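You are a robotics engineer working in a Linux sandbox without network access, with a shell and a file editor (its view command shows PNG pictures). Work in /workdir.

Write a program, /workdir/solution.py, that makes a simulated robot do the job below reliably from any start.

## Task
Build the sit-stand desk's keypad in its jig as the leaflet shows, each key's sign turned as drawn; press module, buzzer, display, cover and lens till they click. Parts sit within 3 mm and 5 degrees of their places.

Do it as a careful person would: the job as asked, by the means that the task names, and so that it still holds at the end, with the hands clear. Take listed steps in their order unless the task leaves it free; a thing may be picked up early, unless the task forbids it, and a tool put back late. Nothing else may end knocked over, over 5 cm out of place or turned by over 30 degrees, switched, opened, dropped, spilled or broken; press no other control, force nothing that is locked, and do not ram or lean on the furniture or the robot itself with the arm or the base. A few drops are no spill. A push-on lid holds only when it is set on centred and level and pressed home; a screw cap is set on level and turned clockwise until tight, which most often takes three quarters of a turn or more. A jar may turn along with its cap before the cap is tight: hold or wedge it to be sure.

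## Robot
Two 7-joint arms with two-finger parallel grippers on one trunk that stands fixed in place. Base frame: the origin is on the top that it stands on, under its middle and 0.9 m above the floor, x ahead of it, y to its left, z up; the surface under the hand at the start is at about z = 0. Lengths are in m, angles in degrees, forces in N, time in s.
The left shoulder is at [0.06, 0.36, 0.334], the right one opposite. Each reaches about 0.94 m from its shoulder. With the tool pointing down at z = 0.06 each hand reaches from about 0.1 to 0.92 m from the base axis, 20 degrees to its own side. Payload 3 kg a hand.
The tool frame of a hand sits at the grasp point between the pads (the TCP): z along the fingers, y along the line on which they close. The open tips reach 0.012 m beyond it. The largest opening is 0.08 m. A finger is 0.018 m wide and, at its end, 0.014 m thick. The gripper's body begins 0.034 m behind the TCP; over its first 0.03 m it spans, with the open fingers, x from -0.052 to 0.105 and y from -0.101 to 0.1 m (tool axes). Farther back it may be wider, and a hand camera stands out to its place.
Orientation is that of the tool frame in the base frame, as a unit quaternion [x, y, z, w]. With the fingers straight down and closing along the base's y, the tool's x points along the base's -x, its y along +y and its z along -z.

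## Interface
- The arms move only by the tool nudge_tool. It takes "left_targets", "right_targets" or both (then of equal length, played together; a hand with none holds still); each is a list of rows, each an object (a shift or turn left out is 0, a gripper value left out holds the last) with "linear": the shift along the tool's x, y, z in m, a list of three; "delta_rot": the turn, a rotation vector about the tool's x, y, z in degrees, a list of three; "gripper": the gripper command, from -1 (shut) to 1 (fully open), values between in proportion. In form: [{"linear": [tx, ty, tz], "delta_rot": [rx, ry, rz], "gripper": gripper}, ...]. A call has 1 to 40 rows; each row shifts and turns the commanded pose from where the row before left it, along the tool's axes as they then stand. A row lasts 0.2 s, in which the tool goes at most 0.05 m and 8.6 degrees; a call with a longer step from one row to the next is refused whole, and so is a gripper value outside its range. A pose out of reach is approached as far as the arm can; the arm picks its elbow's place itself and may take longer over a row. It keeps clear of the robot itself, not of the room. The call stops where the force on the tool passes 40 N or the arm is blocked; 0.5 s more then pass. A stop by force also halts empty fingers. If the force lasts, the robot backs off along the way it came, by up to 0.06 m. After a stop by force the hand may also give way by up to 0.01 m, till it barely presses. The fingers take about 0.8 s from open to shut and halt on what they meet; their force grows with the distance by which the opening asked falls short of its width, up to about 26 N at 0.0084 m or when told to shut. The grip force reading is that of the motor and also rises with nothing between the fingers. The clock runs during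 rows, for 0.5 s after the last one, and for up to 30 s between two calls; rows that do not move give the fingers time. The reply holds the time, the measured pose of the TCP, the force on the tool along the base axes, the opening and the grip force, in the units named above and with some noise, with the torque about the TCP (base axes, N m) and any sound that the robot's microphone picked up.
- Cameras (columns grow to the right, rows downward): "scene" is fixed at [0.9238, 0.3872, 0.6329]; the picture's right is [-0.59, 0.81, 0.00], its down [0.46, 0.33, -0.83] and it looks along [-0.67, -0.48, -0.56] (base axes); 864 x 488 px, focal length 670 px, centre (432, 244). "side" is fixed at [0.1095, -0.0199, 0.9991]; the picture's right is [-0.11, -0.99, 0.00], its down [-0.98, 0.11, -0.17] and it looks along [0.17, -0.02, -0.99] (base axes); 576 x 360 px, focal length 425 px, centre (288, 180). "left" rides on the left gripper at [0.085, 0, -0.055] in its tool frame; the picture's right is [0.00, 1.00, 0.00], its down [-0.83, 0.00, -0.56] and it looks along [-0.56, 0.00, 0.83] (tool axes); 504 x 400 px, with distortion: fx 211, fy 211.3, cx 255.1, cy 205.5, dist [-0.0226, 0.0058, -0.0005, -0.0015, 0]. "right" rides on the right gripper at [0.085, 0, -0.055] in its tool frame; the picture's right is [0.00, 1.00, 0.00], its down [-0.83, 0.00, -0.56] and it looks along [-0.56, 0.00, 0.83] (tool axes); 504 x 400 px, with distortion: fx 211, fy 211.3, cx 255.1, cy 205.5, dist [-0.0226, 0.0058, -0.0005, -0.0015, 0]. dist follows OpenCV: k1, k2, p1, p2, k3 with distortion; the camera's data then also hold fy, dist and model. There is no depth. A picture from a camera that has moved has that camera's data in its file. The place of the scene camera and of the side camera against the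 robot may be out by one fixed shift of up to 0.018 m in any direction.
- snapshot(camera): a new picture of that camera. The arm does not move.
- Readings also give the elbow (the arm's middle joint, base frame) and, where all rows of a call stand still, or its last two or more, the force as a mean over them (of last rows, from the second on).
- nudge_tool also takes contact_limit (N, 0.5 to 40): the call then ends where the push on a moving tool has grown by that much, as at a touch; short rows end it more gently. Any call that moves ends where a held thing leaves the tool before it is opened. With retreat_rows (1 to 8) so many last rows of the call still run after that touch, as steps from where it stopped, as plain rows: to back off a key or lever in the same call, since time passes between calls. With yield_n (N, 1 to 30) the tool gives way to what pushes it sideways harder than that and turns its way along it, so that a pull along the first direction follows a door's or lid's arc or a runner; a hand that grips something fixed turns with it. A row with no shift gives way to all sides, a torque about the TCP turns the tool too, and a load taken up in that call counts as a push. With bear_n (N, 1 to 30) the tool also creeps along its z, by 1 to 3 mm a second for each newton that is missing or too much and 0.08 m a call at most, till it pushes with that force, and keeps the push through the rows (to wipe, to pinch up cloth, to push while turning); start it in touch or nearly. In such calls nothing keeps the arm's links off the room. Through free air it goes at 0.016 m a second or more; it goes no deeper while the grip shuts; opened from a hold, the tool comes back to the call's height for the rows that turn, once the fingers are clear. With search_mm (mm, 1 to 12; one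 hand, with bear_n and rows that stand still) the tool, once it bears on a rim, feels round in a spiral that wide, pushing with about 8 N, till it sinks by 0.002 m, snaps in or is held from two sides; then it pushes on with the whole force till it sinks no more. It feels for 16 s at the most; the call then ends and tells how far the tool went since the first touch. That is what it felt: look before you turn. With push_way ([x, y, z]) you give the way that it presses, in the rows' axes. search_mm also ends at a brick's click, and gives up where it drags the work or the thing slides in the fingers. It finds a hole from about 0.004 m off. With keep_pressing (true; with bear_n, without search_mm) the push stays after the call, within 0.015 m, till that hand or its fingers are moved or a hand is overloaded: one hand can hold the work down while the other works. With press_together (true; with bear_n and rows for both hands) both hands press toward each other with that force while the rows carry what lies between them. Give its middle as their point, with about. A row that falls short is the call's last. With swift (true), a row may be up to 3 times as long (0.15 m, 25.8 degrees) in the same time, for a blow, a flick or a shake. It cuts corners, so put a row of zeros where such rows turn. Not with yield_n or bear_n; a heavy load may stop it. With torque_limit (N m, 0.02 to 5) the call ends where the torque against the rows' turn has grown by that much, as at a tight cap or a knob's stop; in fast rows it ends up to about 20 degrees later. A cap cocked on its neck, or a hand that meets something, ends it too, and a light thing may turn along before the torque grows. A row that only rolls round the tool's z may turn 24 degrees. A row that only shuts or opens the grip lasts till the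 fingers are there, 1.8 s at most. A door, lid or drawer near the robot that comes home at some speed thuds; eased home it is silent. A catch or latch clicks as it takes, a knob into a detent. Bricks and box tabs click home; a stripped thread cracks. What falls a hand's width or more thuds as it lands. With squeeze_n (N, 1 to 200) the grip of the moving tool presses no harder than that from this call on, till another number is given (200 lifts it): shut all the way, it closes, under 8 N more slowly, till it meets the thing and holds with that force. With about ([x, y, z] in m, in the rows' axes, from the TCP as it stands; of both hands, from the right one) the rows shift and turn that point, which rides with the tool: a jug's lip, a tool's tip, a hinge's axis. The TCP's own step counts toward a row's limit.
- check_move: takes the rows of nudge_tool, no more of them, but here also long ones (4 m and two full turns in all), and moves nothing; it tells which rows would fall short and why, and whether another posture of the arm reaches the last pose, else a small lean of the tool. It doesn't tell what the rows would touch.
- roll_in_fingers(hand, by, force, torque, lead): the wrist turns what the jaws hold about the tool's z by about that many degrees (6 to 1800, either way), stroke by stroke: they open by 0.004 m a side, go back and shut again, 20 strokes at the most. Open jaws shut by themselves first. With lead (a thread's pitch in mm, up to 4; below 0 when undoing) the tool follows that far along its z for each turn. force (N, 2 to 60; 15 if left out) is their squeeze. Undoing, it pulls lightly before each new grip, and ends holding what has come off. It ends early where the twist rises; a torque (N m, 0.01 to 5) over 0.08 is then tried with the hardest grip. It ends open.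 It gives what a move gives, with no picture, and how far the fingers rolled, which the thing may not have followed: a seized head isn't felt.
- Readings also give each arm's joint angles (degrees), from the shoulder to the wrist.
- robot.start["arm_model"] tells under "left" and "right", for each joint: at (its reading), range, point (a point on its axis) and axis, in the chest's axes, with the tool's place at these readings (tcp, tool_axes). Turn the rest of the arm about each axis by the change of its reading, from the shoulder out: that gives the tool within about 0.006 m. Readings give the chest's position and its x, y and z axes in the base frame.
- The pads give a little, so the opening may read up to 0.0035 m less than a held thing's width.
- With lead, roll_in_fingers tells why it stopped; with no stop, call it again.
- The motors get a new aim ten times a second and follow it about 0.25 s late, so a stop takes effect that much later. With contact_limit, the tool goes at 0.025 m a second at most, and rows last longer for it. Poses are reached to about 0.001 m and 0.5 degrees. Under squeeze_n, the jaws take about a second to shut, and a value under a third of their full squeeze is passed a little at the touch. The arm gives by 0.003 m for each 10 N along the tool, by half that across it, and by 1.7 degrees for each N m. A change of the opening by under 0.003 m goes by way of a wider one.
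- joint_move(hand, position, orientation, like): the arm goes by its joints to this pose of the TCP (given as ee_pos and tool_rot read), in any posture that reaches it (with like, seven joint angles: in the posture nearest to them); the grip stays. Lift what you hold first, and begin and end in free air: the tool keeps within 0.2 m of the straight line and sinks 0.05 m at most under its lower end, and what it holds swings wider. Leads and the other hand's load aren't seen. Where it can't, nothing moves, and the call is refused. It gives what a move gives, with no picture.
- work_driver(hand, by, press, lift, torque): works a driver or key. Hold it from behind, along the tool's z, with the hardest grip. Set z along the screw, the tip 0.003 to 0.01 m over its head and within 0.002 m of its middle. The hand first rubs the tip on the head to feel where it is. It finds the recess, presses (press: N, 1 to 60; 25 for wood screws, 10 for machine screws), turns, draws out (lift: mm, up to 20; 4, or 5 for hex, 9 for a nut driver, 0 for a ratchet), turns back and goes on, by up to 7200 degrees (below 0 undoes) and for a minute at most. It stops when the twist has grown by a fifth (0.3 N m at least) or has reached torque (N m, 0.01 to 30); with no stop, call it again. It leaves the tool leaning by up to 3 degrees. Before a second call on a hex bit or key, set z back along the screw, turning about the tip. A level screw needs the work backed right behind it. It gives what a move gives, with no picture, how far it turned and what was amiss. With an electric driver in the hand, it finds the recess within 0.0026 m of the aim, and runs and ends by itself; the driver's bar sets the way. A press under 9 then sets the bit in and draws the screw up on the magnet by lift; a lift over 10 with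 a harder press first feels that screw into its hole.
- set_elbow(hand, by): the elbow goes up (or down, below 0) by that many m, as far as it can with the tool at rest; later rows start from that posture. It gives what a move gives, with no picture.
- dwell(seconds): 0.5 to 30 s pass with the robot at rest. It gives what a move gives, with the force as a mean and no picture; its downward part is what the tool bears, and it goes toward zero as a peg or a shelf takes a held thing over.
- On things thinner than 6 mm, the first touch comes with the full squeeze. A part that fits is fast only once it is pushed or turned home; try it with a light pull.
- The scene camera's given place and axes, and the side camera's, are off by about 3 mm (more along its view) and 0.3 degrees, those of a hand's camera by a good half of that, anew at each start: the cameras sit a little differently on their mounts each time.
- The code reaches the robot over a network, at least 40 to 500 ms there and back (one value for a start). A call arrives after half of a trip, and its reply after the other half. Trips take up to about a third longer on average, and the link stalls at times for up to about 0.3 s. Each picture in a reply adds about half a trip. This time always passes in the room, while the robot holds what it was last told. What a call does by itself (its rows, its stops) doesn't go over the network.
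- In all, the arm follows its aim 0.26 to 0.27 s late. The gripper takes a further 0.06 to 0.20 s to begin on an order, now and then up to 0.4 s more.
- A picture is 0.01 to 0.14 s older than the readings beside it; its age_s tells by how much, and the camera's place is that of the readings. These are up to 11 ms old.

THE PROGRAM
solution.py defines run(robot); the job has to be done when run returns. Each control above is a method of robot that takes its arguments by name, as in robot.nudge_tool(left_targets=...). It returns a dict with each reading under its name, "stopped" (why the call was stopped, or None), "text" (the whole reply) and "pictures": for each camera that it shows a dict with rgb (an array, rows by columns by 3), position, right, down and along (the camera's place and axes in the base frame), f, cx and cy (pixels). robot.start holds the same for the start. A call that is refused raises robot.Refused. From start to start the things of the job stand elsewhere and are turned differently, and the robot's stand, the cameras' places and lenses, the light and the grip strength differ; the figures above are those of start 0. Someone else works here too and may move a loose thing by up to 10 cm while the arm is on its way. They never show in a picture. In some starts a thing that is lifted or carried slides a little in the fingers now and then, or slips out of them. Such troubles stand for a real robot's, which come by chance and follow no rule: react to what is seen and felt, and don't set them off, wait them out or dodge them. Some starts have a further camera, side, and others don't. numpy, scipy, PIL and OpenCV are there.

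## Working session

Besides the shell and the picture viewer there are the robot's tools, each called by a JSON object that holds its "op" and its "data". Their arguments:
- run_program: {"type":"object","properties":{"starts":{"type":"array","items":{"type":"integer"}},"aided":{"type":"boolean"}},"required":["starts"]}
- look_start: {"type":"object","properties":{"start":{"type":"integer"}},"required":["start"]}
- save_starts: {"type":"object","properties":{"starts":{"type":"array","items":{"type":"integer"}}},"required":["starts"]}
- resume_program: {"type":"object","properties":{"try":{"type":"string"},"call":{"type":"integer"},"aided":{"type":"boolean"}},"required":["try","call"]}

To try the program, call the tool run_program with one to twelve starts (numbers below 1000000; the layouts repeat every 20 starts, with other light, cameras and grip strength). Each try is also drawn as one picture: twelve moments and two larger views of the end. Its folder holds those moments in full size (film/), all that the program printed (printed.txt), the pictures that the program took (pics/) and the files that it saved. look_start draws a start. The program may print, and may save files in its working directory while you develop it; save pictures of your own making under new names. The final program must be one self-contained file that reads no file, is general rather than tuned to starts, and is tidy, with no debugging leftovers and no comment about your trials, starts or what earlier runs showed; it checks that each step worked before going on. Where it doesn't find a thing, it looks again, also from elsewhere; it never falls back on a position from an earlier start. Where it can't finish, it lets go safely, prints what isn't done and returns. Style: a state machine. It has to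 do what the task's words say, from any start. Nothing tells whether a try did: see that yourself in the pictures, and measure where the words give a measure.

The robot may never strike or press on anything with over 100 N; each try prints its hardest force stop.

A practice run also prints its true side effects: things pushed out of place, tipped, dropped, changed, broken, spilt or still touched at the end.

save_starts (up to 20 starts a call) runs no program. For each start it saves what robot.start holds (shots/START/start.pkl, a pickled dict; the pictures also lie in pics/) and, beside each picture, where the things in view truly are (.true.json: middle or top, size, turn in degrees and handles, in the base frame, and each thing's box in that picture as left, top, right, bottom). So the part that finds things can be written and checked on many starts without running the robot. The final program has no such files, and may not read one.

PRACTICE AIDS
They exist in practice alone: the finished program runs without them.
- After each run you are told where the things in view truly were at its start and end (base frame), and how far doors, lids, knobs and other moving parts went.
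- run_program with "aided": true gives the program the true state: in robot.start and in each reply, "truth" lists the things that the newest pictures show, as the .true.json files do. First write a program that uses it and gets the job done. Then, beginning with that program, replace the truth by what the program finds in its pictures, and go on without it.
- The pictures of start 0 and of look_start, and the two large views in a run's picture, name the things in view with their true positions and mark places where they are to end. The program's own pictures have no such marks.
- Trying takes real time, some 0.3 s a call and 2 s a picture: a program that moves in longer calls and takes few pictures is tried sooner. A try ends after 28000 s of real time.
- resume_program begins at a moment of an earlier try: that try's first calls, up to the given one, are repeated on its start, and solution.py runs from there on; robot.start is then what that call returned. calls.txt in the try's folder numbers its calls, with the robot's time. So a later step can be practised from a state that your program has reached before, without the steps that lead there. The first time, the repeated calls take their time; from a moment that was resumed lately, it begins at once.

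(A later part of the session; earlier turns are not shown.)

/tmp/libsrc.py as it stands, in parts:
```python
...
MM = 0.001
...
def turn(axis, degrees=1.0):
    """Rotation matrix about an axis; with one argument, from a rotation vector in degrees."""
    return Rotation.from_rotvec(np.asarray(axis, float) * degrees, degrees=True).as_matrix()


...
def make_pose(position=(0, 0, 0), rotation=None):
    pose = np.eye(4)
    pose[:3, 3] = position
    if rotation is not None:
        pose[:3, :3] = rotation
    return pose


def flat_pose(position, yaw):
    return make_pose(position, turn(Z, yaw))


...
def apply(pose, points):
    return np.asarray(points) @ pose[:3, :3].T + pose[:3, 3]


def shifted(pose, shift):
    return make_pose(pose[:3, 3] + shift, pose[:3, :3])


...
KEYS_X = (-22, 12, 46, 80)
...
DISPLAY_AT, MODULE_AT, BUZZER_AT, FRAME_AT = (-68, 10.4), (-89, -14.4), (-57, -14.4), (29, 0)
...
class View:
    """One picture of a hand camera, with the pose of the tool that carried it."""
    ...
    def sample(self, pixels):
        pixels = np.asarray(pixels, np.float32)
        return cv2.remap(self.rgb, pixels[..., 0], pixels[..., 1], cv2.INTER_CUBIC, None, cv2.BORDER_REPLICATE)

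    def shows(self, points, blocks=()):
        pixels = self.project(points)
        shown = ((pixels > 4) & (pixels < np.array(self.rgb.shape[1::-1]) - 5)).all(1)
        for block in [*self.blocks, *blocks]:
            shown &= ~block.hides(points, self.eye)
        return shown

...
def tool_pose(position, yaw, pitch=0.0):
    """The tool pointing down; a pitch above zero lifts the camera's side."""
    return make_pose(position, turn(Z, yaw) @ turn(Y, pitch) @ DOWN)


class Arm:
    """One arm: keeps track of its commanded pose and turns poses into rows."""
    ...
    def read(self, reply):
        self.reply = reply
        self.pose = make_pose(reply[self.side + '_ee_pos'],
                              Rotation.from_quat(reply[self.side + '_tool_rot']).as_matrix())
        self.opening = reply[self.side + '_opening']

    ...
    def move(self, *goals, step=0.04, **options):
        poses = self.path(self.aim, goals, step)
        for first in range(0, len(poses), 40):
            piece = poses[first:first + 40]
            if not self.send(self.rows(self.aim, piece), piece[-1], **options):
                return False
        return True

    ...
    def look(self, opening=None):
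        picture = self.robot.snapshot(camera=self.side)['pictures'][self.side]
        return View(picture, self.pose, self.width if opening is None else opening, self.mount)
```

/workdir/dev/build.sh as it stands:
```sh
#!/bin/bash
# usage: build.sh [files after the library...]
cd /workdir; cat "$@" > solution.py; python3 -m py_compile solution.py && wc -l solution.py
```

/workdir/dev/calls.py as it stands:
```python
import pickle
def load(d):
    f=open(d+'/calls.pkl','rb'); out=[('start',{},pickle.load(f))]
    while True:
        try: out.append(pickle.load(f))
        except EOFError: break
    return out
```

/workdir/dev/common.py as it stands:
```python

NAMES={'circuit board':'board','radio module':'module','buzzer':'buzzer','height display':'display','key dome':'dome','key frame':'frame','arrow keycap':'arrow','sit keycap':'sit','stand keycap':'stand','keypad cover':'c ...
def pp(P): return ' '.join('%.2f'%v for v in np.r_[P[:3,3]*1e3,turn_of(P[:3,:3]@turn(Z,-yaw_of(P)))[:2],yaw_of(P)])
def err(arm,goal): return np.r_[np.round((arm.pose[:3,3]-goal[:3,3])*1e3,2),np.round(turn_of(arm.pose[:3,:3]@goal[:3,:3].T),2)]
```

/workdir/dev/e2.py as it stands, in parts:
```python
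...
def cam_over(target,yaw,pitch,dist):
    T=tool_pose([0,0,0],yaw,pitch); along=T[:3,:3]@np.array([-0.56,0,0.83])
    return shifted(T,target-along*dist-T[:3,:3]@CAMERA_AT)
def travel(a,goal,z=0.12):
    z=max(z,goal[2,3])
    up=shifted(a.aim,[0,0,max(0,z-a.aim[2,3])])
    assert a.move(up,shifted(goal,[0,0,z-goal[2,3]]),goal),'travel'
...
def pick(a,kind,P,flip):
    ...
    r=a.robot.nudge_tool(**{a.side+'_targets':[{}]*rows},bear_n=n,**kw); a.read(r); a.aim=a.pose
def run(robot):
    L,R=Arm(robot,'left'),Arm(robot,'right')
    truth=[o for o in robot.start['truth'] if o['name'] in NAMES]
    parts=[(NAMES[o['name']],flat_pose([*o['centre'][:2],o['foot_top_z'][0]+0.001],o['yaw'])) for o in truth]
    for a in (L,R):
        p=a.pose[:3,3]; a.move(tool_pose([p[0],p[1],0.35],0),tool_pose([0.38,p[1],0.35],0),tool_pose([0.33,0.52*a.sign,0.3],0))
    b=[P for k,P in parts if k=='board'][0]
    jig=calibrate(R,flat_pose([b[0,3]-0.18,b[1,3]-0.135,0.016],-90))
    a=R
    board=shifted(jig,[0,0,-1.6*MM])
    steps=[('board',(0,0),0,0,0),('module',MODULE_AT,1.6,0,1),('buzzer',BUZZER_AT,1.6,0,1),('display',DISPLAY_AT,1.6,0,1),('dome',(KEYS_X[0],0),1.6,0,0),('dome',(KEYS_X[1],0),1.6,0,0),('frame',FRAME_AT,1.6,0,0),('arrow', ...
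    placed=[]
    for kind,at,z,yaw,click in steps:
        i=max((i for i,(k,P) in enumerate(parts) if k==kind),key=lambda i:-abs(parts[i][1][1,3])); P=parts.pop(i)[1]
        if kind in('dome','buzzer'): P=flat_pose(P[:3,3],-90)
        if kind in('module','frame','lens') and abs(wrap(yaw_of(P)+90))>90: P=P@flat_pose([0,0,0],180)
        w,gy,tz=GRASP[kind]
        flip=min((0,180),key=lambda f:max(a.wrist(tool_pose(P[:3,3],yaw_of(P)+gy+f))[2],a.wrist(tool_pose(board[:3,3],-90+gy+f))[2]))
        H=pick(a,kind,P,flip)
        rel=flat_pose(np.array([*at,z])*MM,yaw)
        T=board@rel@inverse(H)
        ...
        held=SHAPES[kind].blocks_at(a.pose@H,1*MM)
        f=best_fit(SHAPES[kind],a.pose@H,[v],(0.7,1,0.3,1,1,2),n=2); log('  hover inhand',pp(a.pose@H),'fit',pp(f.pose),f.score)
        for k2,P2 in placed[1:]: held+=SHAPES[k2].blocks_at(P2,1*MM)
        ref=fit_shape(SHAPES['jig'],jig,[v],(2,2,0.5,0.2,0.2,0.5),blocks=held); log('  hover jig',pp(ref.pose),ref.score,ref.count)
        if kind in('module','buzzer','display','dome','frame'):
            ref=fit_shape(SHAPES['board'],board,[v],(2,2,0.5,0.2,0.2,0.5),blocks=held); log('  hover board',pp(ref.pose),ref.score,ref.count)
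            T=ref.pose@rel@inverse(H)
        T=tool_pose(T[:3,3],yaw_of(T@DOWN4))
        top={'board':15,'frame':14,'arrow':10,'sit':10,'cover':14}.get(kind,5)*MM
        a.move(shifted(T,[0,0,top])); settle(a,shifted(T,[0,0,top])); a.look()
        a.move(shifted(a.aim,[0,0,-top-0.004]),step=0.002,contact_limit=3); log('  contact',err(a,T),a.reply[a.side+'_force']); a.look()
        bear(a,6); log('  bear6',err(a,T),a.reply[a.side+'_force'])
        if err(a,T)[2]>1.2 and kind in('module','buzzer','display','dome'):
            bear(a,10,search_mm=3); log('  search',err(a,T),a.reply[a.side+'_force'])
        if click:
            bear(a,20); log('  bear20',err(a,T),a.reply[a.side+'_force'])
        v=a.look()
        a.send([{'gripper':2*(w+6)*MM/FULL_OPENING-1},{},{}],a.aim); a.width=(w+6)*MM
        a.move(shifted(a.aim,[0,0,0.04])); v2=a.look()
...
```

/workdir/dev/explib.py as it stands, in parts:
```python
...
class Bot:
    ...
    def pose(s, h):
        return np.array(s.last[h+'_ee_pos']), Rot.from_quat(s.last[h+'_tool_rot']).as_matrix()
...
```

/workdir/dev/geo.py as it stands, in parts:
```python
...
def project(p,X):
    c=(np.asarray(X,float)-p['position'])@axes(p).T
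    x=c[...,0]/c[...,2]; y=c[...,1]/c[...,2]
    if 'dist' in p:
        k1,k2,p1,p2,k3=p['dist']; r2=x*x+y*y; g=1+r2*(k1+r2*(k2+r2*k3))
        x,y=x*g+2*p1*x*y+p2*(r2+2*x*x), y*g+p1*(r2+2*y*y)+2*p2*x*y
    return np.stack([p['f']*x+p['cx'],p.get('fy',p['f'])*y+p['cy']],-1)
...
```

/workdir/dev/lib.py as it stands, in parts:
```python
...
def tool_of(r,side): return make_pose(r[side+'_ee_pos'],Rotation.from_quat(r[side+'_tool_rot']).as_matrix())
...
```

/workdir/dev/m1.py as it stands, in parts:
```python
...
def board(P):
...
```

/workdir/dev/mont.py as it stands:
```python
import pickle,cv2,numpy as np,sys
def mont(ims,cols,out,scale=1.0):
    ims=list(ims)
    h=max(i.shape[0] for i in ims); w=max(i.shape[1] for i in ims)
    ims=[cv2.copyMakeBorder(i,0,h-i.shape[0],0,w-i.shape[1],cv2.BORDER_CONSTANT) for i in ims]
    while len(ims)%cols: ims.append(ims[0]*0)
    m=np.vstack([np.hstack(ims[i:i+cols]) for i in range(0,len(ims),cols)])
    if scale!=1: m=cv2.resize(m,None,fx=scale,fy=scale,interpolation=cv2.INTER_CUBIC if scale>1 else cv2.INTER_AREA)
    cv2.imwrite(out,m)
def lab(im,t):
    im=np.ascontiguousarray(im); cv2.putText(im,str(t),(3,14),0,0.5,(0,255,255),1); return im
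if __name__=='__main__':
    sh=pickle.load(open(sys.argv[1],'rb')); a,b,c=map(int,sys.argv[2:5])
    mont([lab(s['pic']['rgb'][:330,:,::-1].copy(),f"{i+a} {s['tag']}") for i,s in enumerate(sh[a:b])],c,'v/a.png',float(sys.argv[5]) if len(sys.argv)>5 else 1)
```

{"op": "run_program", "data": {"starts": [0], "aided": true}}

```text
start 0: the program ran to its end; ended at 270 s after 210 calls; force stops 2, the hardest at 46 N; side effects: none; picture: runs/007_start0/film.png
truly, at the start (base frame, m): circuit board middle [0.43, 0.085, 0.019], turned -90.0 degrees; key dome middle [0.428, -0.05, 0.013], turned -112.0 degrees; key dome middle [0.367, 0.257, 0.013], turned 53.0 degrees; key dome middle [0.262, 0.181, 0.013], turned 91.0 degrees; key dome middle [0.305, 0.059, 0.013], turned -161.0 degrees; key frame middle [0.214, 0.258, 0.013], turned -15.0 degrees; arrow keycap middle [0.327, -0.077, 0.016], turned -171.0 degrees; arrow keycap middle [0.2, -0.346, 0.016], turned -29.0 degrees; sit keycap middle [0.341, -0.143, 0.016], turned 82.0 degrees; stand keycap middle [0.358, -0.005, 0.016], turned 141.0 degrees; radio module middle [0.336, 0.106, 0.013], turned -151.0 degrees; buzzer middle [0.368, 0.151, 0.013], turned -95.0 degrees; height display middle [0.284, 0.107, 0.013], turned -11.0 degrees; keypad cover middle [0.453, -0.18, 0.015], turned 87.0 degrees; display lens middle [0.34, -0.312, 0.019], turned -90.0 degrees; spray bottle trigger middle [0.689, 0.221, 0.225], turned to -0.0 degrees (shut 0.0, open 20.0)
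truly, at the end (base frame, m): circuit board middle [0.251, -0.049, 0.017], turned -90.0 degrees; key dome middle [0.251, -0.027, 0.021], turned -112.0 degrees; key dome middle [0.367, 0.257, 0.013], turned 53.0 degrees; key dome middle [0.262, 0.181, 0.013], turned 91.0 degrees; key dome middle [0.296, 0.063, 0.016], turned -89.0 degrees; key frame middle [0.214, 0.258, 0.013], turned -16.0 degrees; arrow keycap middle [0.327, -0.077, 0.016], turned -171.0 degrees; arrow keycap middle [0.2, -0.346, 0.016], turned -29.0 degrees; sit keycap middle [0.341, -0.143, 0.016], turned 82.0 degrees; stand keycap middle [0.358, -0.005, 0.016], turned 141.0 degrees; radio module middle [0.236, 0.04, 0.021], turned -90.0 degrees; buzzer middle [0.236, 0.008, 0.021], turned -97.0 degrees; height display middle [0.261, 0.019, 0.021], turned -90.0 degrees; keypad cover middle [0.453, -0.18, 0.015], turned 87.0 degrees; display lens middle [0.34, -0.312, 0.019], turned -90.0 degrees; keypad shell middle [0.251, -0.049, 0.017], turned -90.0 degrees
truly, parts that move: spray bottle trigger turns from 0 (shut) to 20 (open) degrees: -0 at the start, -0 to -0 on the way, -0 at the end
Traceback (most recent call last):
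  File "solution.py", line 645, in run
    _run(rec)
    ~~~~^^^^^
  File "solution.py", line 589, in run
    H=pick(a,kind,P,flip)
  File "solution.py", line 552, in pick
    travel(a,cam_over(P[:3,3],yaw,25,0.14)); v1=a.look()
    ~~~~~~^^^^^^^^^^^^^^^^^^^^^^^^^^^^^^^^^
  File "solution.py", line 534, in travel
    assert a.move(up,shifted(goal,[0,0,z-goal[2,3]]),goal),'travel'
           ~~~~~~^^^^^^^^^^^^^^^^^^^^^^^^^^^^^^^^^^^^^^^^^
AssertionError: travel
```

```bash
cd /workdir && cat runs/007_start0/log.txt | cut -c1-330
```

```text
jig right 249.66 -50.07 15.98 0.09 -0.08 -90.08 0.952 [1.9823, -0.9476, -1.0906, -0.0381, -0.0018, -0.0248, 0.2083]
board fit 429.84 84.77 17.08 0.27 0.11 -90.13 0.8947
   settle 4 [0.16, 0.73, 0.22, 0.24, 0.08, -0.03]
  opening 49.5 [0.6, 0.6, -0.2] [0.4, -0.8, 0.0, 0.0, 0.0, 0.0]
  inhand pred -0.01 0.53 -11.23 -0.03 -0.02 -179.97 | 429.84 84.77 17.08 0.27 0.11 -90.13 fit 430.05 84.96 17.29 0.26 0.05 -90.12 0.8683
  lifted 429.15 84.56 86.78 0.27 0.11 -90.13 fit 429.09 84.69 87.12 0.25 0.13 -90.13 0.9312 opening 49.5
  hover inhand 249.65 -45.97 45.67 0.10 -0.37 -90.13 fit 249.75 -46.33 45.61 0.12 -0.47 -90.19 0.8696
  hover jig 249.66 -50.07 15.98 0.09 -0.08 -90.08 0.0 0
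   settle 2 [0.32, -0.1, 0.29, -0.16, 0.0, -0.05]
   [37 nudge_tool t=59.7] stopped in row 8 (right hand): the force on the tool changed by as much as was asked; the commanded pose now lies on the row's line, as far along as the tool got
  contact [0.12, 0.8, 2.59, -0.16, 0.0, -0.05] [0.1, -0.1, 0.2]
  bear6 [0.22, 0.8, 2.49, -0.16, 0.0, -0.05] [-0.7, -1.6, 3.7]
  RESULT board -0.84 0.16 0.85 -0.25 -0.02 -0.10 0.9008
module fit 335.51 105.72 9.61 0.03 -0.01 -151.07 0.7076
   settle 4 [-0.21, 0.38, 0.39, 0.11, 0.03, 0.03]
  opening 10.9 [0.5, 0.1, 0.0] [0.0, -0.1, 0.0, 0.0, 0.0, 0.0]
  inhand pred -0.04 -0.35 -16.19 0.09 0.01 179.97 | 335.51 105.72 9.61 0.03 -0.01 -151.07 fit 335.60 106.03 9.56 0.14 -0.07 -151.16 0.5333
  lifted 334.40 104.32 79.71 0.03 -0.01 -151.07 fit 334.72 105.13 79.72 0.32 -0.41 -151.44 0.8606 opening 10.9
  hover inhand 235.28 38.71 46.71 0.23 0.15 -90.36 fit 235.53 38.45 46.59 0.18 0.19 -90.44 0.8356
  hover jig 249.74 -49.67 15.77 0.12 -0.05 -90.13 0.9372 118
  hover board 249.83 -49.15 15.17 0.02 0.15 -90.28 0.9457 137
   settle 4 [0.12, 0.23, -0.33, 0.08, -0.41, -0.08]
   [71 nudge_tool t=100.7] heard: snap | stopped in row 4 (right hand): the force on the tool changed by as much as was asked; the commanded pose now lies on the row's line, as far along as the tool got
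  contact [0.12, -0.37, 0.77, 0.08, -0.41, -0.08] [-0.2, -1.4, -0.6]
  bear6 [0.12, -0.27, 0.27, 0.08, -0.41, -0.08] [-0.2, -2.6, 5.4]
  bear20 [0.62, -0.07, -0.13, -0.0, -0.49, -0.08] [-2.8, -8.0, 18.9]
  RESULT module -88.94 -13.87 2.43 -0.25 0.16 -1.17 0.7191
buzzer fit 367.78 150.69 9.80 -0.00 0.02 -90.00 0.7537
   settle 3 [-0.18, -0.19, -0.0, 0.24, -0.08, 0.08]
  opening 10.7 [0.6, -0.1, -0.2] [0.0, 0.0, -0.1, 0.0, 0.0, 0.0]
  inhand pred -0.19 -0.19 -15.70 -0.10 0.24 179.92 | 367.78 150.69 9.80 -0.00 0.02 -90.00 fit 367.90 150.89 9.70 -0.52 0.06 -90.00 0.5906
  lifted 367.30 149.69 81.70 -0.00 0.02 -90.00 fit 367.13 149.34 81.56 -0.42 0.07 -90.00 0.5342 opening 10.7
  hover inhand 237.21 7.59 45.50 -0.00 0.34 -89.92 fit 236.54 7.45 45.43 -0.56 0.66 -89.91 0.6281
  hover jig 249.61 -50.08 16.00 0.16 -0.06 -90.13 0.9261 114
  hover board 250.22 -49.15 15.24 0.07 0.25 -90.27 0.8455 157
   settle 3 [0.24, -0.1, 0.43, -0.08, -0.41, 0.19]
   [102 nudge_tool t=137.9] heard: snap | stopped in row 5 (right hand): the force on the tool changed by as much as was asked; the commanded pose now lies on the row's line, as far along as the tool got
  contact [0.34, 0.1, 0.73, -0.08, -0.41, 0.19] [0.2, -0.6, 0.6]
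  bear6 [0.44, 0.1, 0.63, -0.08, -0.41, 0.19] [-0.5, -1.9, 7.1]
  bear20 [0.74, 0.5, -0.37, -0.0, -0.49, 0.19] [-2.5, -5.5, 20.1]
  RESULT buzzer -56.37 -13.80 3.35 0.24 -0.05 -0.00 0.6825
display fit 283.66 106.87 9.11 0.09 0.06 -10.66 0.8432
   settle 4 [-0.16, 0.33, 0.39, 0.07, -0.09, -0.21]
  opening 44.7 [0.0, -0.6, 0.8] [0.0, 0.1, -0.1, 0.0, 0.0, 0.0]
  inhand pred 0.26 0.42 -16.29 -0.01 -0.15 -89.79 | 283.66 106.87 9.11 0.09 0.06 -10.66 fit 283.42 107.03 9.29 0.29 -0.12 -10.89 0.786
  lifted 284.19 106.82 79.41 0.09 0.06 -10.66 fit 283.80 107.17 79.56 -0.00 0.08 -10.92 0.6883 opening 44.7
  hover inhand 259.78 19.99 47.61 0.26 0.35 -90.13 fit 259.72 19.30 47.94 0.17 0.31 -90.33 0.7236
  hover jig 249.72 -50.21 16.08 0.09 -0.08 -90.05 0.9621 153
  hover board 250.36 -49.20 15.11 0.10 0.09 -90.45 0.8187 246
   settle 2 [-0.34, -0.07, 0.2, -0.34, -0.11, -0.02]
   [134 nudge_tool t=179.2] heard: snap | stopped in row 4 (right hand): the force on the tool changed by as much as was asked; the commanded pose now lies on the row's line, as far along as the tool got
  contact [-0.34, -0.37, 1.0, -0.34, 0.0, -0.02] [-2.7, 0.2, -0.7]
  bear6 [-0.24, -0.37, 0.3, -0.34, 0.0, -0.02] [-3.7, 0.7, 5.9]
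  bear20 [-0.24, -0.07, 0.1, -0.34, 0.0, -0.02] [-4.9, -3.0, 19.8]
  RESULT display -67.97 10.88 2.48 -0.28 0.22 -0.43 0.689
dome fit 427.74 -50.16 9.72 0.11 0.01 -90.00 0.8232
   settle 4 [-0.14, -0.54, 0.58, 0.24, 0.08, 0.16]
  opening 14.7 [-0.5, -0.1, -0.6] [0.0, -0.1, -0.1, -0.0, 0.0, -0.49]
  inhand pred -0.61 -0.15 -15.48 0.07 0.14 -179.68 | 427.74 -50.16 9.72 0.11 0.01 -90.00 fit 427.48 -49.80 9.78 0.37 -0.11 -90.00 0.6845
  lifted 428.13 -51.16 78.82 0.11 0.17 -90.00 fit 428.20 -50.69 78.91 0.23 -0.16 -90.00 0.7682 opening 14.7
  hover inhand 250.39 -23.91 47.02 0.27 0.33 -90.32 fit 250.05 -23.68 47.09 0.43 0.43 -90.33 0.6693
  hover jig 249.71 -49.80 15.90 0.15 -0.06 -90.13 0.9452 114
  hover board 250.63 -49.49 15.21 0.02 0.24 -90.31 0.9118 225
   settle 3 [-0.24, -0.19, -0.3, -0.08, 0.08, -0.01]
   [167 nudge_tool t=221.0] stopped in row 5 (right hand): the force on the tool changed by as much as was asked; the commanded pose now lies on the row's line, as far along as the tool got
  contact [0.16, -0.69, 0.4, 0.0, 0.16, -0.01] [-0.1, 0.3, 0.1]
  bear6 [0.16, -0.39, 0.3, 0.0, 0.16, -0.01] [-1.0, -0.8, 3.9]
  RESULT dome -21.72 0.89 1.77 -0.53 0.55 -0.00 0.6777
dome fit 304.74 58.85 9.89 0.11 -0.02 -90.00 0.8173
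   [181 nudge_tool t=238.2] stops so far: 1, the hardest at 40 N | stopped in row 4 (right hand): the force on the tool passed its limit at 40 N (the readings are from after the stop); the commanded pose is now the measured one
   [182 nudge_tool t=239.2] stops so far: 1, the hardest at 40 N
   [183 nudge_tool t=240.2] stops so far: 1, the hardest at 40 N
   [184 nudge_tool t=241.2] stops so far: 1, the hardest at 40 N
   [185 nudge_tool t=242.2] stops so far: 1, the hardest at 40 N
   [186 nudge_tool t=243.3] stops so far: 1, the hardest at 40 N
   settle 4 [0.66, -0.95, 3.01, -0.08, 0.24, 0.16]
   [187 nudge_tool t=244.5] stops so far: 2, the hardest at 46 N | stopped in row 1 (right hand): the force on the tool passed its limit at 46 N (the readings are from after the stop); the commanded pose is now the measured one
  opening 26.1 [-2.7, -0.2, 0.4] [-8.6, 0.9, 0.6, -0.24, 0.89, 0.81]
  inhand pred -0.01 -7.93 -18.62 1.15 -0.44 179.03 | 304.74 58.85 9.89 0.11 -0.02 -90.00 fit 306.00 59.21 9.94 0.15 -0.05 -90.00 0.2367
   [189 nudge_tool t=246.1] stops so far: 2, the hardest at 46 N
   [190 nudge_tool t=247.3] stops so far: 2, the hardest at 46 N
  lifted 303.99 58.52 78.75 0.35 -0.58 -90.16 fit 303.99 58.52 78.75 0.35 -0.58 -90.16 0.0 opening 26.1
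   [192 nudge_tool t=250.2] stops so far: 2, the hardest at 46 N
  hover inhand 247.49 -61.56 44.55 0.19 -0.58 -90.32 fit 247.67 -61.63 44.59 0.01 -0.39 -90.33 0.344
  hover jig 249.93 -50.12 16.13 0.25 -0.03 -90.11 0.9184 128
  hover board 250.73 -49.28 15.21 0.09 0.20 -90.23 0.9179 170
   [194 nudge_tool t=251.6] stops so far: 2, the hardest at 46 N
   [195 nudge_tool t=252.6] stops so far: 2, the hardest at 46 N
   [196 nudge_tool t=253.6] stops so far: 2, the hardest at 46 N
   [197 nudge_tool t=254.6] stops so far: 2, the hardest at 46 N
   [198 nudge_tool t=255.6] stops so far: 2, the hardest at 46 N
   [199 nudge_tool t=256.7] stops so far: 2, the hardest at 46 N
   settle 4 [0.15, 0.31, 0.54, 0.0, -0.16, 0.15]
   [201 nudge_tool t=258.9] stops so far: 2, the hardest at 46 N
  contact [0.15, 0.61, -4.36, -0.08, -0.08, 0.15] [0.7, -0.3, 0.4]
   [203 nudge_tool t=261.6] stops so far: 2, the hardest at 46 N
  bear6 [0.35, 0.61, -5.26, 0.0, -0.32, 0.23] [0.3, -1.3, 4.8]
   [205 nudge_tool t=263.6] stops so far: 2, the hardest at 46 N
   [206 nudge_tool t=264.7] stops so far: 2, the hardest at 46 N
   [208 nudge_tool t=266.7] stops so far: 2, the hardest at 46 N
  RESULT dome 12.70 0.39 0.81 0.22 0.36 -0.01 0.6327
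   [210 nudge_tool t=270.2] right hand out of reach, approached as far as the arm can: row 11 (row 11: the arm would meet the other arm; short by 0.014 m and 3.0 degrees) | stops so far: 2, the hardest at 46 N
Traceback (most recent call last):
  File "solution.py", line 645, in run
    _run(rec)
    ~~~~^^^^^
  File "solution.py", line 589, in run
    H=pick(a,kind,P,flip)
  File "solution.py", line 552, in pick
    travel(a,cam_over(P[:3,3],yaw,25,0.14)); v1=a.look()
    ~~~~~~^^^^^^^^^^^^^^^^^^^^^^^^^^^^^^^^^
  File "solution.py", line 534, in travel
    assert a.move(up,shifted(goal,[0,0,z-goal[2,3]]),goal),'travel'
           ~~~~~~^^^^^^^^^^^^^^^^^^^^^^^^^^^^^^^^^^^^^^^^^
AssertionError: travel

real s 364 cpu s 3 calls 210
```

View /workdir/runs/007_start0/film.png

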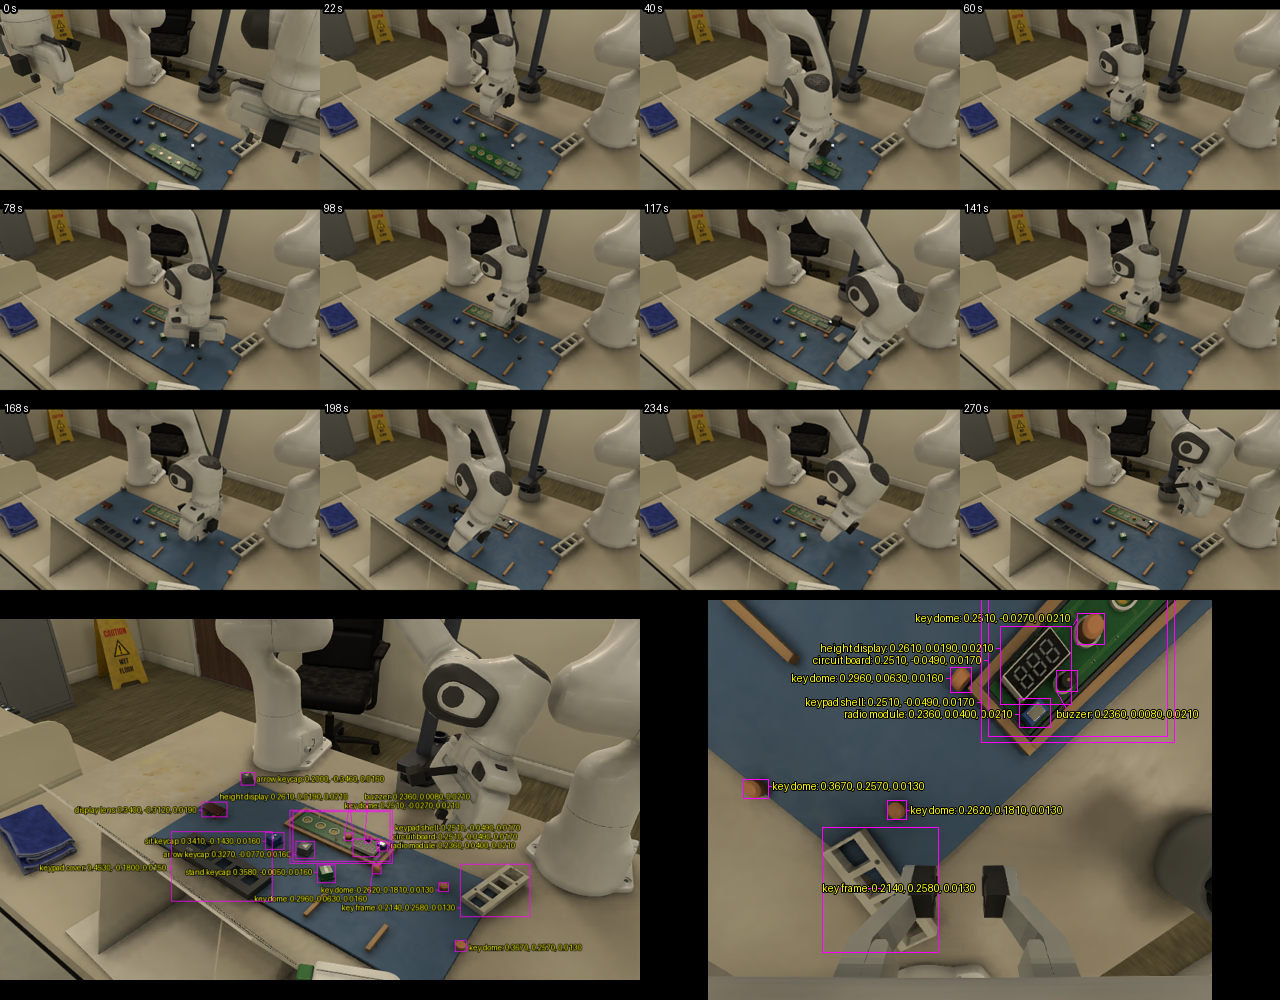

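```bash
cd /workdir && cat > dev/t2.py <<'EOF'
exec(open('/workdir/dev/lib.py').read())
from calls import load
from geo import ortho
S=pickle.load(open('runs/003_start0/shots.pkl','rb'))
mount=np.array([0.00186,-0.0006,-0.0009,0.064,0.029,-0.14,0.0012])
V=[View(s['pic'],tool_of(s['read'],'right'),s['read']['right_opening'],mount) for s in S]
def orth(v,P,z,hx,hy,res=0.00015,gain=1.8):
    xs=np.arange(-hx,hx,res); ys=np.arange(hy,-hy,-res)
    g=np.stack(np.broadcast_arrays(xs[None,:],ys[:,None],z),-1)
    return cv2.convertScaleAbs(v.sample(v.project(apply(P,g)))[:,:,::-1].copy(),alpha=gain)
ims=[]
for P,z in ((flat_pose([0.2837,0.1069,0.0093],-10.6),0.010),(flat_pose([0.3358,0.1059,0.0092],-151),0.009),(flat_pose([0.3399,-0.312,0.0163],-90),0.0057)):
    vs=[v for v in V[4:] if v.shows(P[None,:3,3])[0]]
    vs=sorted(vs,key=lambda v:np.linalg.norm(v.eye-P[:3,3]))[:3]
    ims+=[orth(v,P,z,0.03,0.018) for v in vs]
mont(ims,3,'v/a.png')
EOF
python3 dev/t2.py; ls runs/002_start0/pics | head -20
```

```text
000_left.json
000_left.png
000_right.json
000_right.png
000_scene.json
000_scene.png
000_side.json
000_side.png
005_right.json
005_right.png
007_right.json
007_right.png
009_right.json
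009_right.png
012_right.json
012_right.png
014_right.json
014_right.png
016_right.json
016_right.png
```

View /workdir/v/a.png

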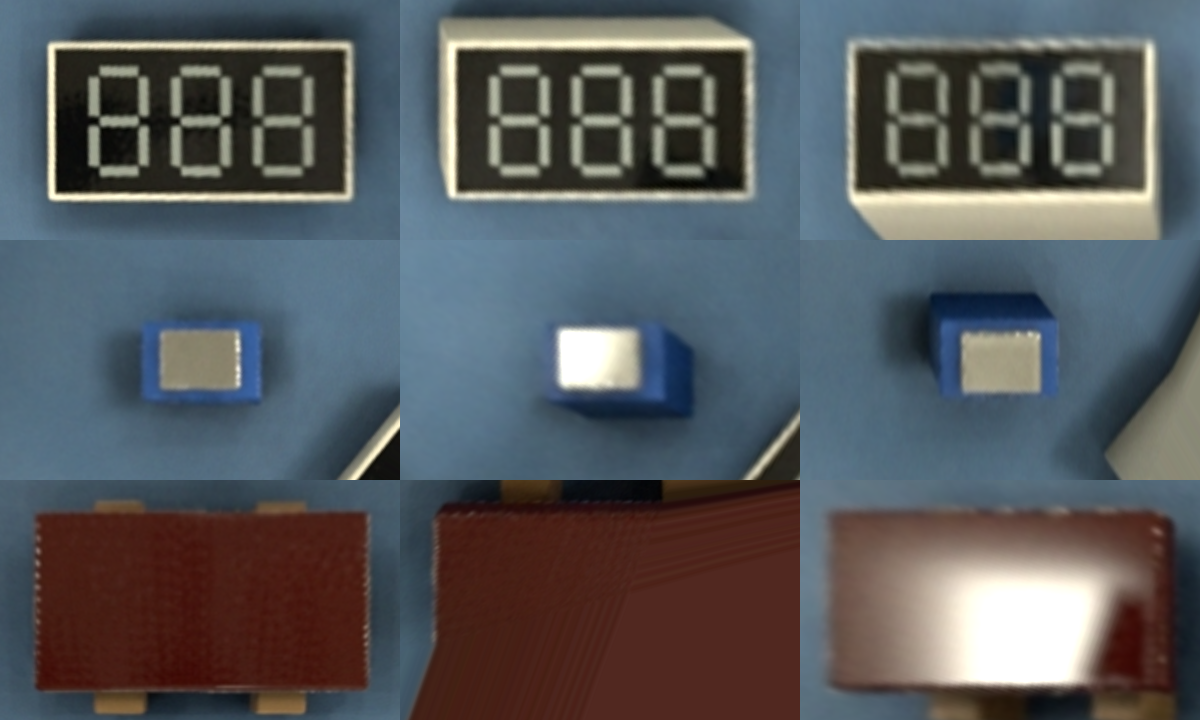

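```bash
cd /workdir && sed -n 168,178p runs/007_start0/calls.txt && python3 - <<'EOF'
s=open('dev/e2.py').read()
a=s.index('def run(robot):'); b=s.index('    for kind,at,z,yaw,click in steps:')
head='''def run(robot):
    s0=_pickle.load(open('/workdir/shots/0/start.pkl','rb'))
    robot.start=dict(robot.start); robot.start['arm_model']=s0['arm_model']
    L,R=Arm(robot,'left'),Arm(robot,'right')
    R.mount[:]=[1.9823e-3,-0.9476e-3,-1.0906e-3,-0.0381,-0.0018,-0.0248,0.002083]
    parts=[(k,flat_pose([x,y,z+0.001],yaw)) for k,x,y,z,yaw in (('dome',0.262,0.181,0.0084,0),('frame',0.214,0.258,0.0084,-15),('arrow',0.327,-0.077,0.0084,-171),('sit',0.341,-0.143,0.0084,82),('stand',0.358,-0.005,0.0084,141),('cover',0.453,-0.18,0.0084,87),('lens',0.34,-0.312,0.0155,-90))]
    L.move(tool_pose([0.25,0.68,0.35],0))
    a=R
    jig=flat_pose([0.2497,-0.0501,0.016],-90.08); board=flat_pose([0.2506,-0.0493,0.0152],-90.3)
    steps=[('dome',(KEYS_X[1],0),1.6,0,0),('frame',FRAME_AT,1.6,0,0),('arrow',(KEYS_X[0],0),5,0,0),('sit',(KEYS_X[1],0),5,0,0),('stand',(KEYS_X[3],0),5,0,0),('cover',(0,0),2,0,1),('lens',DISPLAY_AT,12,0,1)]
    placed=[('board',board),('dome',board@flat_pose([-0.022,0,0.0016],0)),('display',board@flat_pose([-0.068,0.0104,0.0016],0))]
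'''
s=s[:a]+head+s[b:]
s=s.replace("        H=pick(a,kind,P,flip)\n","""        H=pick(a,kind,P,flip)
        if kind in('dome','frame','arrow','cover','lens'):
            keep=a.aim
            travel(a,tool_pose([0.36,0.05,0.22],90),0.22)
            a.move(tool_pose([0.36,0.05,0.22],90,0)@make_pose(rotation=turn(Y,0)))
            a.move(make_pose([0.36,0.05,0.25],turn(X,75)@a.aim[:3,:3]))
            L.move(cam_over(a.pose[:3,3],-90,-35,0.15)); L.look()
            L.move(tool_pose([0.25,0.68,0.35],0)); a.move(tool_pose([0.36,0.05,0.22],90))
""")
s=s.replace("top={'board':15,'frame':14,'arrow':10,'sit':10,'cover':14}.get(kind,5)*MM","top={'board':15,'frame':14,'arrow':14,'sit':14,'stand':14,'cover':20,'lens':12}.get(kind,5)*MM")
s=s.replace("-top-0.004","-top-0.006")
open('dev/e3.py','w').write(s)
EOF
dev/build.sh src/[a-d]_*.py dev/common.py dev/e3.py dev/recorder.py; python3 - <<'EOF'
exec(open('/workdir/dev/lib.py').read())
T=tool_pose([0,0,0],90); print((turn(X,75)@T[:3,:3]).round(2))
T=tool_pose([0,0,0],-90,-35); print(T.round(2), T[:3,:3]@np.array([-0.56,0,0.83]))
EOF
```

```text
168 221.3 s snapshot
169 223.8 s nudge_tool
170 224.1 s snapshot
171 226.3 s nudge_tool
172 227.2 s nudge_tool
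173 227.5 s snapshot
174 229.4 s nudge_tool
175 229.7 s snapshot
176 232.1 s nudge_tool
177 232.4 s snapshot
178 234.1 s nudge_tool
654 solution.py
[[-0.   -1.    0.  ]
 [-0.26  0.    0.97]
 [-0.97  0.   -0.26]]
[[-0.    1.    0.    0.  ]
 [ 0.82  0.   -0.57  0.  ]
 [-0.57  0.   -0.82  0.  ]
 [ 0.    0.    0.    1.  ]] [ 2.07565873e-16 -9.34793587e-01 -3.58693392e-01]
```

```bash
cd /workdir && sed -i 's/-90,-35,0.15)/-90,-35,0.23 if kind in ("cover","frame") else 0.17)/' dev/e3.py && dev/build.sh src/[a-d]_*.py dev/common.py dev/e3.py dev/recorder.py
```

```text
654 solution.py
```

{"op": "resume_program", "data": {"try": "007_start0", "call": 174, "aided": true}}

```text
start 0: the program ran to its end; ended at 280 s after 37 calls; force stops 0; side effects: none; picture: runs/008_start0/film.png
truly, at the start (base frame, m): circuit board middle [0.43, 0.085, 0.019], turned -90.0 degrees; key dome middle [0.428, -0.05, 0.013], turned -112.0 degrees; key dome middle [0.367, 0.257, 0.013], turned 53.0 degrees; key dome middle [0.262, 0.181, 0.013], turned 91.0 degrees; key dome middle [0.305, 0.059, 0.013], turned -161.0 degrees; key frame middle [0.214, 0.258, 0.013], turned -15.0 degrees; arrow keycap middle [0.327, -0.077, 0.016], turned -171.0 degrees; arrow keycap middle [0.2, -0.346, 0.016], turned -29.0 degrees; sit keycap middle [0.341, -0.143, 0.016], turned 82.0 degrees; stand keycap middle [0.358, -0.005, 0.016], turned 141.0 degrees; radio module middle [0.336, 0.106, 0.013], turned -151.0 degrees; buzzer middle [0.368, 0.151, 0.013], turned -95.0 degrees; height display middle [0.284, 0.107, 0.013], turned -11.0 degrees; keypad cover middle [0.453, -0.18, 0.015], turned 87.0 degrees; display lens middle [0.34, -0.312, 0.019], turned -90.0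 degrees; spray bottle trigger middle [0.689, 0.221, 0.225], turned to -0.0 degrees (shut 0.0, open 20.0)
truly, at the end (base frame, m): circuit board middle [0.251, -0.049, 0.017], turned -90.0 degrees; key dome middle [0.252, -0.027, 0.022], turned -112.0 degrees; key dome middle [0.367, 0.257, 0.013], turned 53.0 degrees; key dome middle [0.251, -0.06, 0.022], turned 90.0 degrees; key dome middle [0.305, 0.059, 0.013], turned -161.0 degrees; key frame middle [0.214, 0.258, 0.013], turned -16.0 degrees; arrow keycap middle [0.327, -0.077, 0.016], turned -171.0 degrees; arrow keycap middle [0.2, -0.346, 0.016], turned -29.0 degrees; sit keycap middle [0.341, -0.143, 0.016], turned 82.0 degrees; stand keycap middle [0.358, -0.005, 0.016], turned 141.0 degrees; radio module middle [0.236, 0.04, 0.021], turned -90.0 degrees; buzzer middle [0.236, 0.008, 0.021], turned -97.0 degrees; height display middle [0.263, 0.019, 0.023], turned -90.0 degrees; keypad cover middle [0.453, -0.18, 0.015], turned 87.0 degrees; display lens middle [0.34, -0.312, 0.019], turned -90.0 degrees; keypad shell middle [0.251, -0.049, 0.017], turned -90.0 degrees
truly, parts that move: spray bottle trigger turns from 0 (shut) to 20 (open) degrees: -0 at the start, -0 to -0 on the way, -0 at the end
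Traceback (most recent call last):
  File "solution.py", line 651, in run
    _run(rec)
    ~~~~^^^^^
  File "solution.py", line 588, in run
    H=pick(a,kind,P,flip)
  File "solution.py", line 552, in pick
    travel(a,cam_over(P[:3,3],yaw,25,0.14)); v1=a.look()
    ~~~~~~^^^^^^^^^^^^^^^^^^^^^^^^^^^^^^^^^
  File "solution.py", line 534, in travel
    assert a.move(up,shifted(goal,[0,0,z-goal[2,3]]),goal),'travel'
           ~~~~~~^^^^^^^^^^^^^^^^^^^^^^^^^^^^^^^^^^^^^^^^^
AssertionError: travel
```

```bash
cd /workdir && cat runs/008_start0/log.txt | cut -c1-330 | head -30; ls runs/008_start0/pics/*left.png
```

```text
dome fit 261.81 180.73 9.80 0.10 0.02 -90.00 0.809
   settle 1 [-0.31, 0.07, -0.2, -0.16, -0.0, 0.08]
  opening 14.3 [-0.5, -0.7, -0.3] [0.7, -0.7, 0.1, 0.0, 0.0, 0.0]
  inhand pred -0.61 0.39 -14.91 -0.02 -0.27 179.92 | 261.81 180.73 9.80 0.10 0.02 -90.00 fit 261.96 180.73 9.75 0.53 -0.12 -90.00 0.7559
  lifted 261.71 181.08 79.60 0.27 -0.14 -90.00 fit 261.86 181.37 79.62 0.27 -0.28 -90.00 0.7473 opening 14.3
  hover inhand 251.36 -60.31 46.39 -0.06 0.02 -90.08 fit 251.51 -59.72 46.42 0.63 0.01 -90.08 0.6791
  hover jig 249.69 -50.07 16.29 0.20 0.01 -90.12 0.9273 143
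  hover board 249.83 -49.10 15.39 0.01 -0.03 -90.15 0.9086 212
   settle 3 [0.18, -0.29, -0.29, -0.24, -0.08, -0.41]
   [28 nudge_tool t=267.8] stopped in row 3 (right hand): the force on the tool changed by as much as was asked; the commanded pose now lies on the row's line, as far along as the tool got
  contact [-0.22, 0.51, 1.81, -0.4, -0.08, -0.33] [-0.2, -0.6, 0.1]
  bear6 [0.68, 0.31, 1.01, 0.0, 0.16, -0.41] [-0.9, -1.1, 7.5]
  RESULT dome 11.59 -0.04 2.64 -0.25 1.12 -0.00 0.7072
   [37 nudge_tool t=279.8] right hand out of reach, approached as far as the arm can: row 11 (row 11: the arm would meet the other arm; short by 0.016 m and 4.0 degrees)
Traceback (most recent call last):
  File "solution.py", line 651, in run
    _run(rec)
    ~~~~^^^^^
  File "solution.py", line 588, in run
    H=pick(a,kind,P,flip)
  File "solution.py", line 552, in pick
    travel(a,cam_over(P[:3,3],yaw,25,0.14)); v1=a.look()
    ~~~~~~^^^^^^^^^^^^^^^^^^^^^^^^^^^^^^^^^
  File "solution.py", line 534, in travel
    assert a.move(up,shifted(goal,[0,0,z-goal[2,3]]),goal),'travel'
           ~~~~~~^^^^^^^^^^^^^^^^^^^^^^^^^^^^^^^^^^^^^^^^^
AssertionError: travel

real s 58 cpu s 0 calls 37
runs/008_start0/pics/224_left.png
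```

```bash
cd /workdir && python3 - <<'EOF'
s=open('dev/e3.py').read()
s=s.replace("travel(a,cam_over(P[:3,3],yaw,25,0.14)); v1=a.look()","travel(a,cam_over(P[:3,3],yaw,25,0.14) if kind!='frame' else shifted(G,[0,0,0.07])); v1=a.look()")
s=s.replace("if kind in('dome','frame','arrow','cover','lens'):","if kind in('frame','arrow','cover','lens'):")
s=s.replace("steps=[('dome',(KEYS_X[1],0),1.6,0,0),","steps=[('dome',(KEYS_X[1],0),1.6,0,0),")
s=s.replace("        H=pick(a,kind,P,flip)\n","        if kind=='frame': flip=0; P=flat_pose(P[:3,3],165)\n        H=pick(a,kind,P,flip)\n        if kind=='frame': yaw=180\n")
open('dev/e3.py','w').write(s)
exec(open('/workdir/dev/lib.py').read())
im=cv2.imread('runs/008_start0/pics/224_left.png'); cv2.imwrite('v/a.png',cv2.resize(im[130:280,170:340],None,fx=5,fy=5,interpolation=cv2.INTER_CUBIC))
EOF
dev/build.sh src/[a-d]_*.py dev/common.py dev/e3.py dev/recorder.py; grep -n "flip\|yaw=180" dev/e3.py
```

```text
656 solution.py
35:def pick(a,kind,P,flip):
37:    yaw=yaw_of(P)+gy+flip
44:    yaw=yaw if kind in('dome','buzzer') else yaw_of(P)+gy+flip
74:        flip=min((0,180),key=lambda f:max(a.wrist(tool_pose(P[:3,3],yaw_of(P)+gy+f))[2],a.wrist(tool_pose(board[:3,3],-90+gy+f))[2]))
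75:        if kind=='frame': flip=0; P=flat_pose(P[:3,3],165)
76:        H=pick(a,kind,P,flip)
77:        if kind=='frame': yaw=180
```

View /workdir/v/a.png

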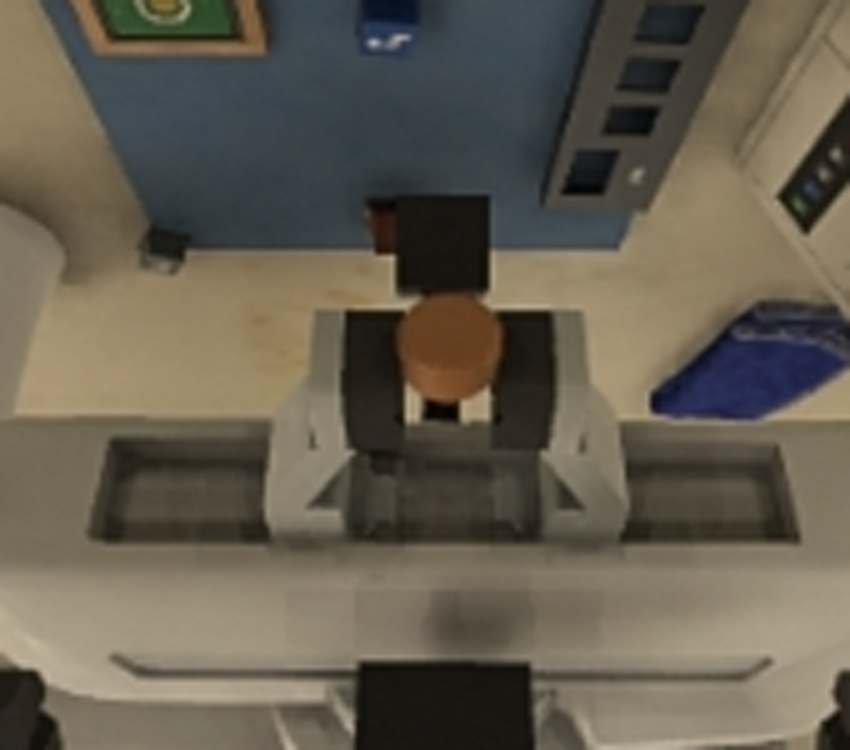

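{"op": "resume_program", "data": {"try": "007_start0", "call": 174, "aided": true}}

```text
start 0: the program ran to its end; ended at 401 s after 124 calls; force stops 0; side effects: keypad key2 is still touched; picture: runs/009_start0/film.png
truly, at the start (base frame, m): circuit board middle [0.43, 0.085, 0.019], turned -90.0 degrees; key dome middle [0.428, -0.05, 0.013], turned -112.0 degrees; key dome middle [0.367, 0.257, 0.013], turned 53.0 degrees; key dome middle [0.262, 0.181, 0.013], turned 91.0 degrees; key dome middle [0.305, 0.059, 0.013], turned -161.0 degrees; key frame middle [0.214, 0.258, 0.013], turned -15.0 degrees; arrow keycap middle [0.327, -0.077, 0.016], turned -171.0 degrees; arrow keycap middle [0.2, -0.346, 0.016], turned -29.0 degrees; sit keycap middle [0.341, -0.143, 0.016], turned 82.0 degrees; stand keycap middle [0.358, -0.005, 0.016], turned 141.0 degrees; radio module middle [0.336, 0.106, 0.013], turned -151.0 degrees; buzzer middle [0.368, 0.151, 0.013], turned -95.0 degrees; height display middle [0.284, 0.107, 0.013], turned -11.0 degrees; keypad cover middle [0.453, -0.18, 0.015], turned 87.0 degrees; display lens middle [0.34, -0.312, 0.019], turned -90.0 degrees; spray bottle trigger middle [0.689, 0.221, 0.225], turned to -0.0 degrees (shut 0.0, open 20.0)
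truly, at the end (base frame, m): circuit board middle [0.25, -0.049, 0.017], turned -90.0 degrees; key dome middle [0.251, -0.027, 0.022], turned -112.0 degrees; key dome middle [0.367, 0.257, 0.013], turned 53.0 degrees; key dome middle [0.251, -0.06, 0.021], turned 91.0 degrees; key dome middle [0.305, 0.059, 0.013], turned -161.0 degrees; key frame middle [0.25, -0.079, 0.021], turned -90.0 degrees; arrow keycap middle [0.249, -0.028, 0.035], turned -90.0 degrees; arrow keycap middle [0.2, -0.346, 0.016], turned -29.0 degrees; sit keycap middle [0.25, -0.063, 0.088], turned -91.0 degrees; stand keycap middle [0.358, -0.005, 0.016], turned 141.0 degrees; radio module middle [0.236, 0.04, 0.021], turned -90.0 degrees; buzzer middle [0.236, 0.008, 0.021], turned -97.0 degrees; height display middle [0.263, 0.019, 0.023], turned -90.0 degrees; keypad cover middle [0.453, -0.18, 0.015], turned 87.0 degrees; display lens middle [0.34, -0.312, 0.019], turned -90.0 degrees; keypad shell middle [0.25, -0.049, 0.017], turned -90.0 degrees
truly, parts that move: spray bottle trigger turns from 0 (shut) to 20 (open) degrees: -0 at the start, -0 to -0 on the way, -0 at the end
Traceback (most recent call last):
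  File "solution.py", line 653, in run
    _run(rec)
    ~~~~^^^^^
  File "solution.py", line 600, in run
    travel(a,shifted(T,[0,0,0.03])); v=a.look()
    ~~~~~~^^^^^^^^^^^^^^^^^^^^^^^^^
  File "solution.py", line 534, in travel
    assert a.move(up,shifted(goal,[0,0,z-goal[2,3]]),goal),'travel'
           ~~~~~~^^^^^^^^^^^^^^^^^^^^^^^^^^^^^^^^^^^^^^^^^
AssertionError: travel
```

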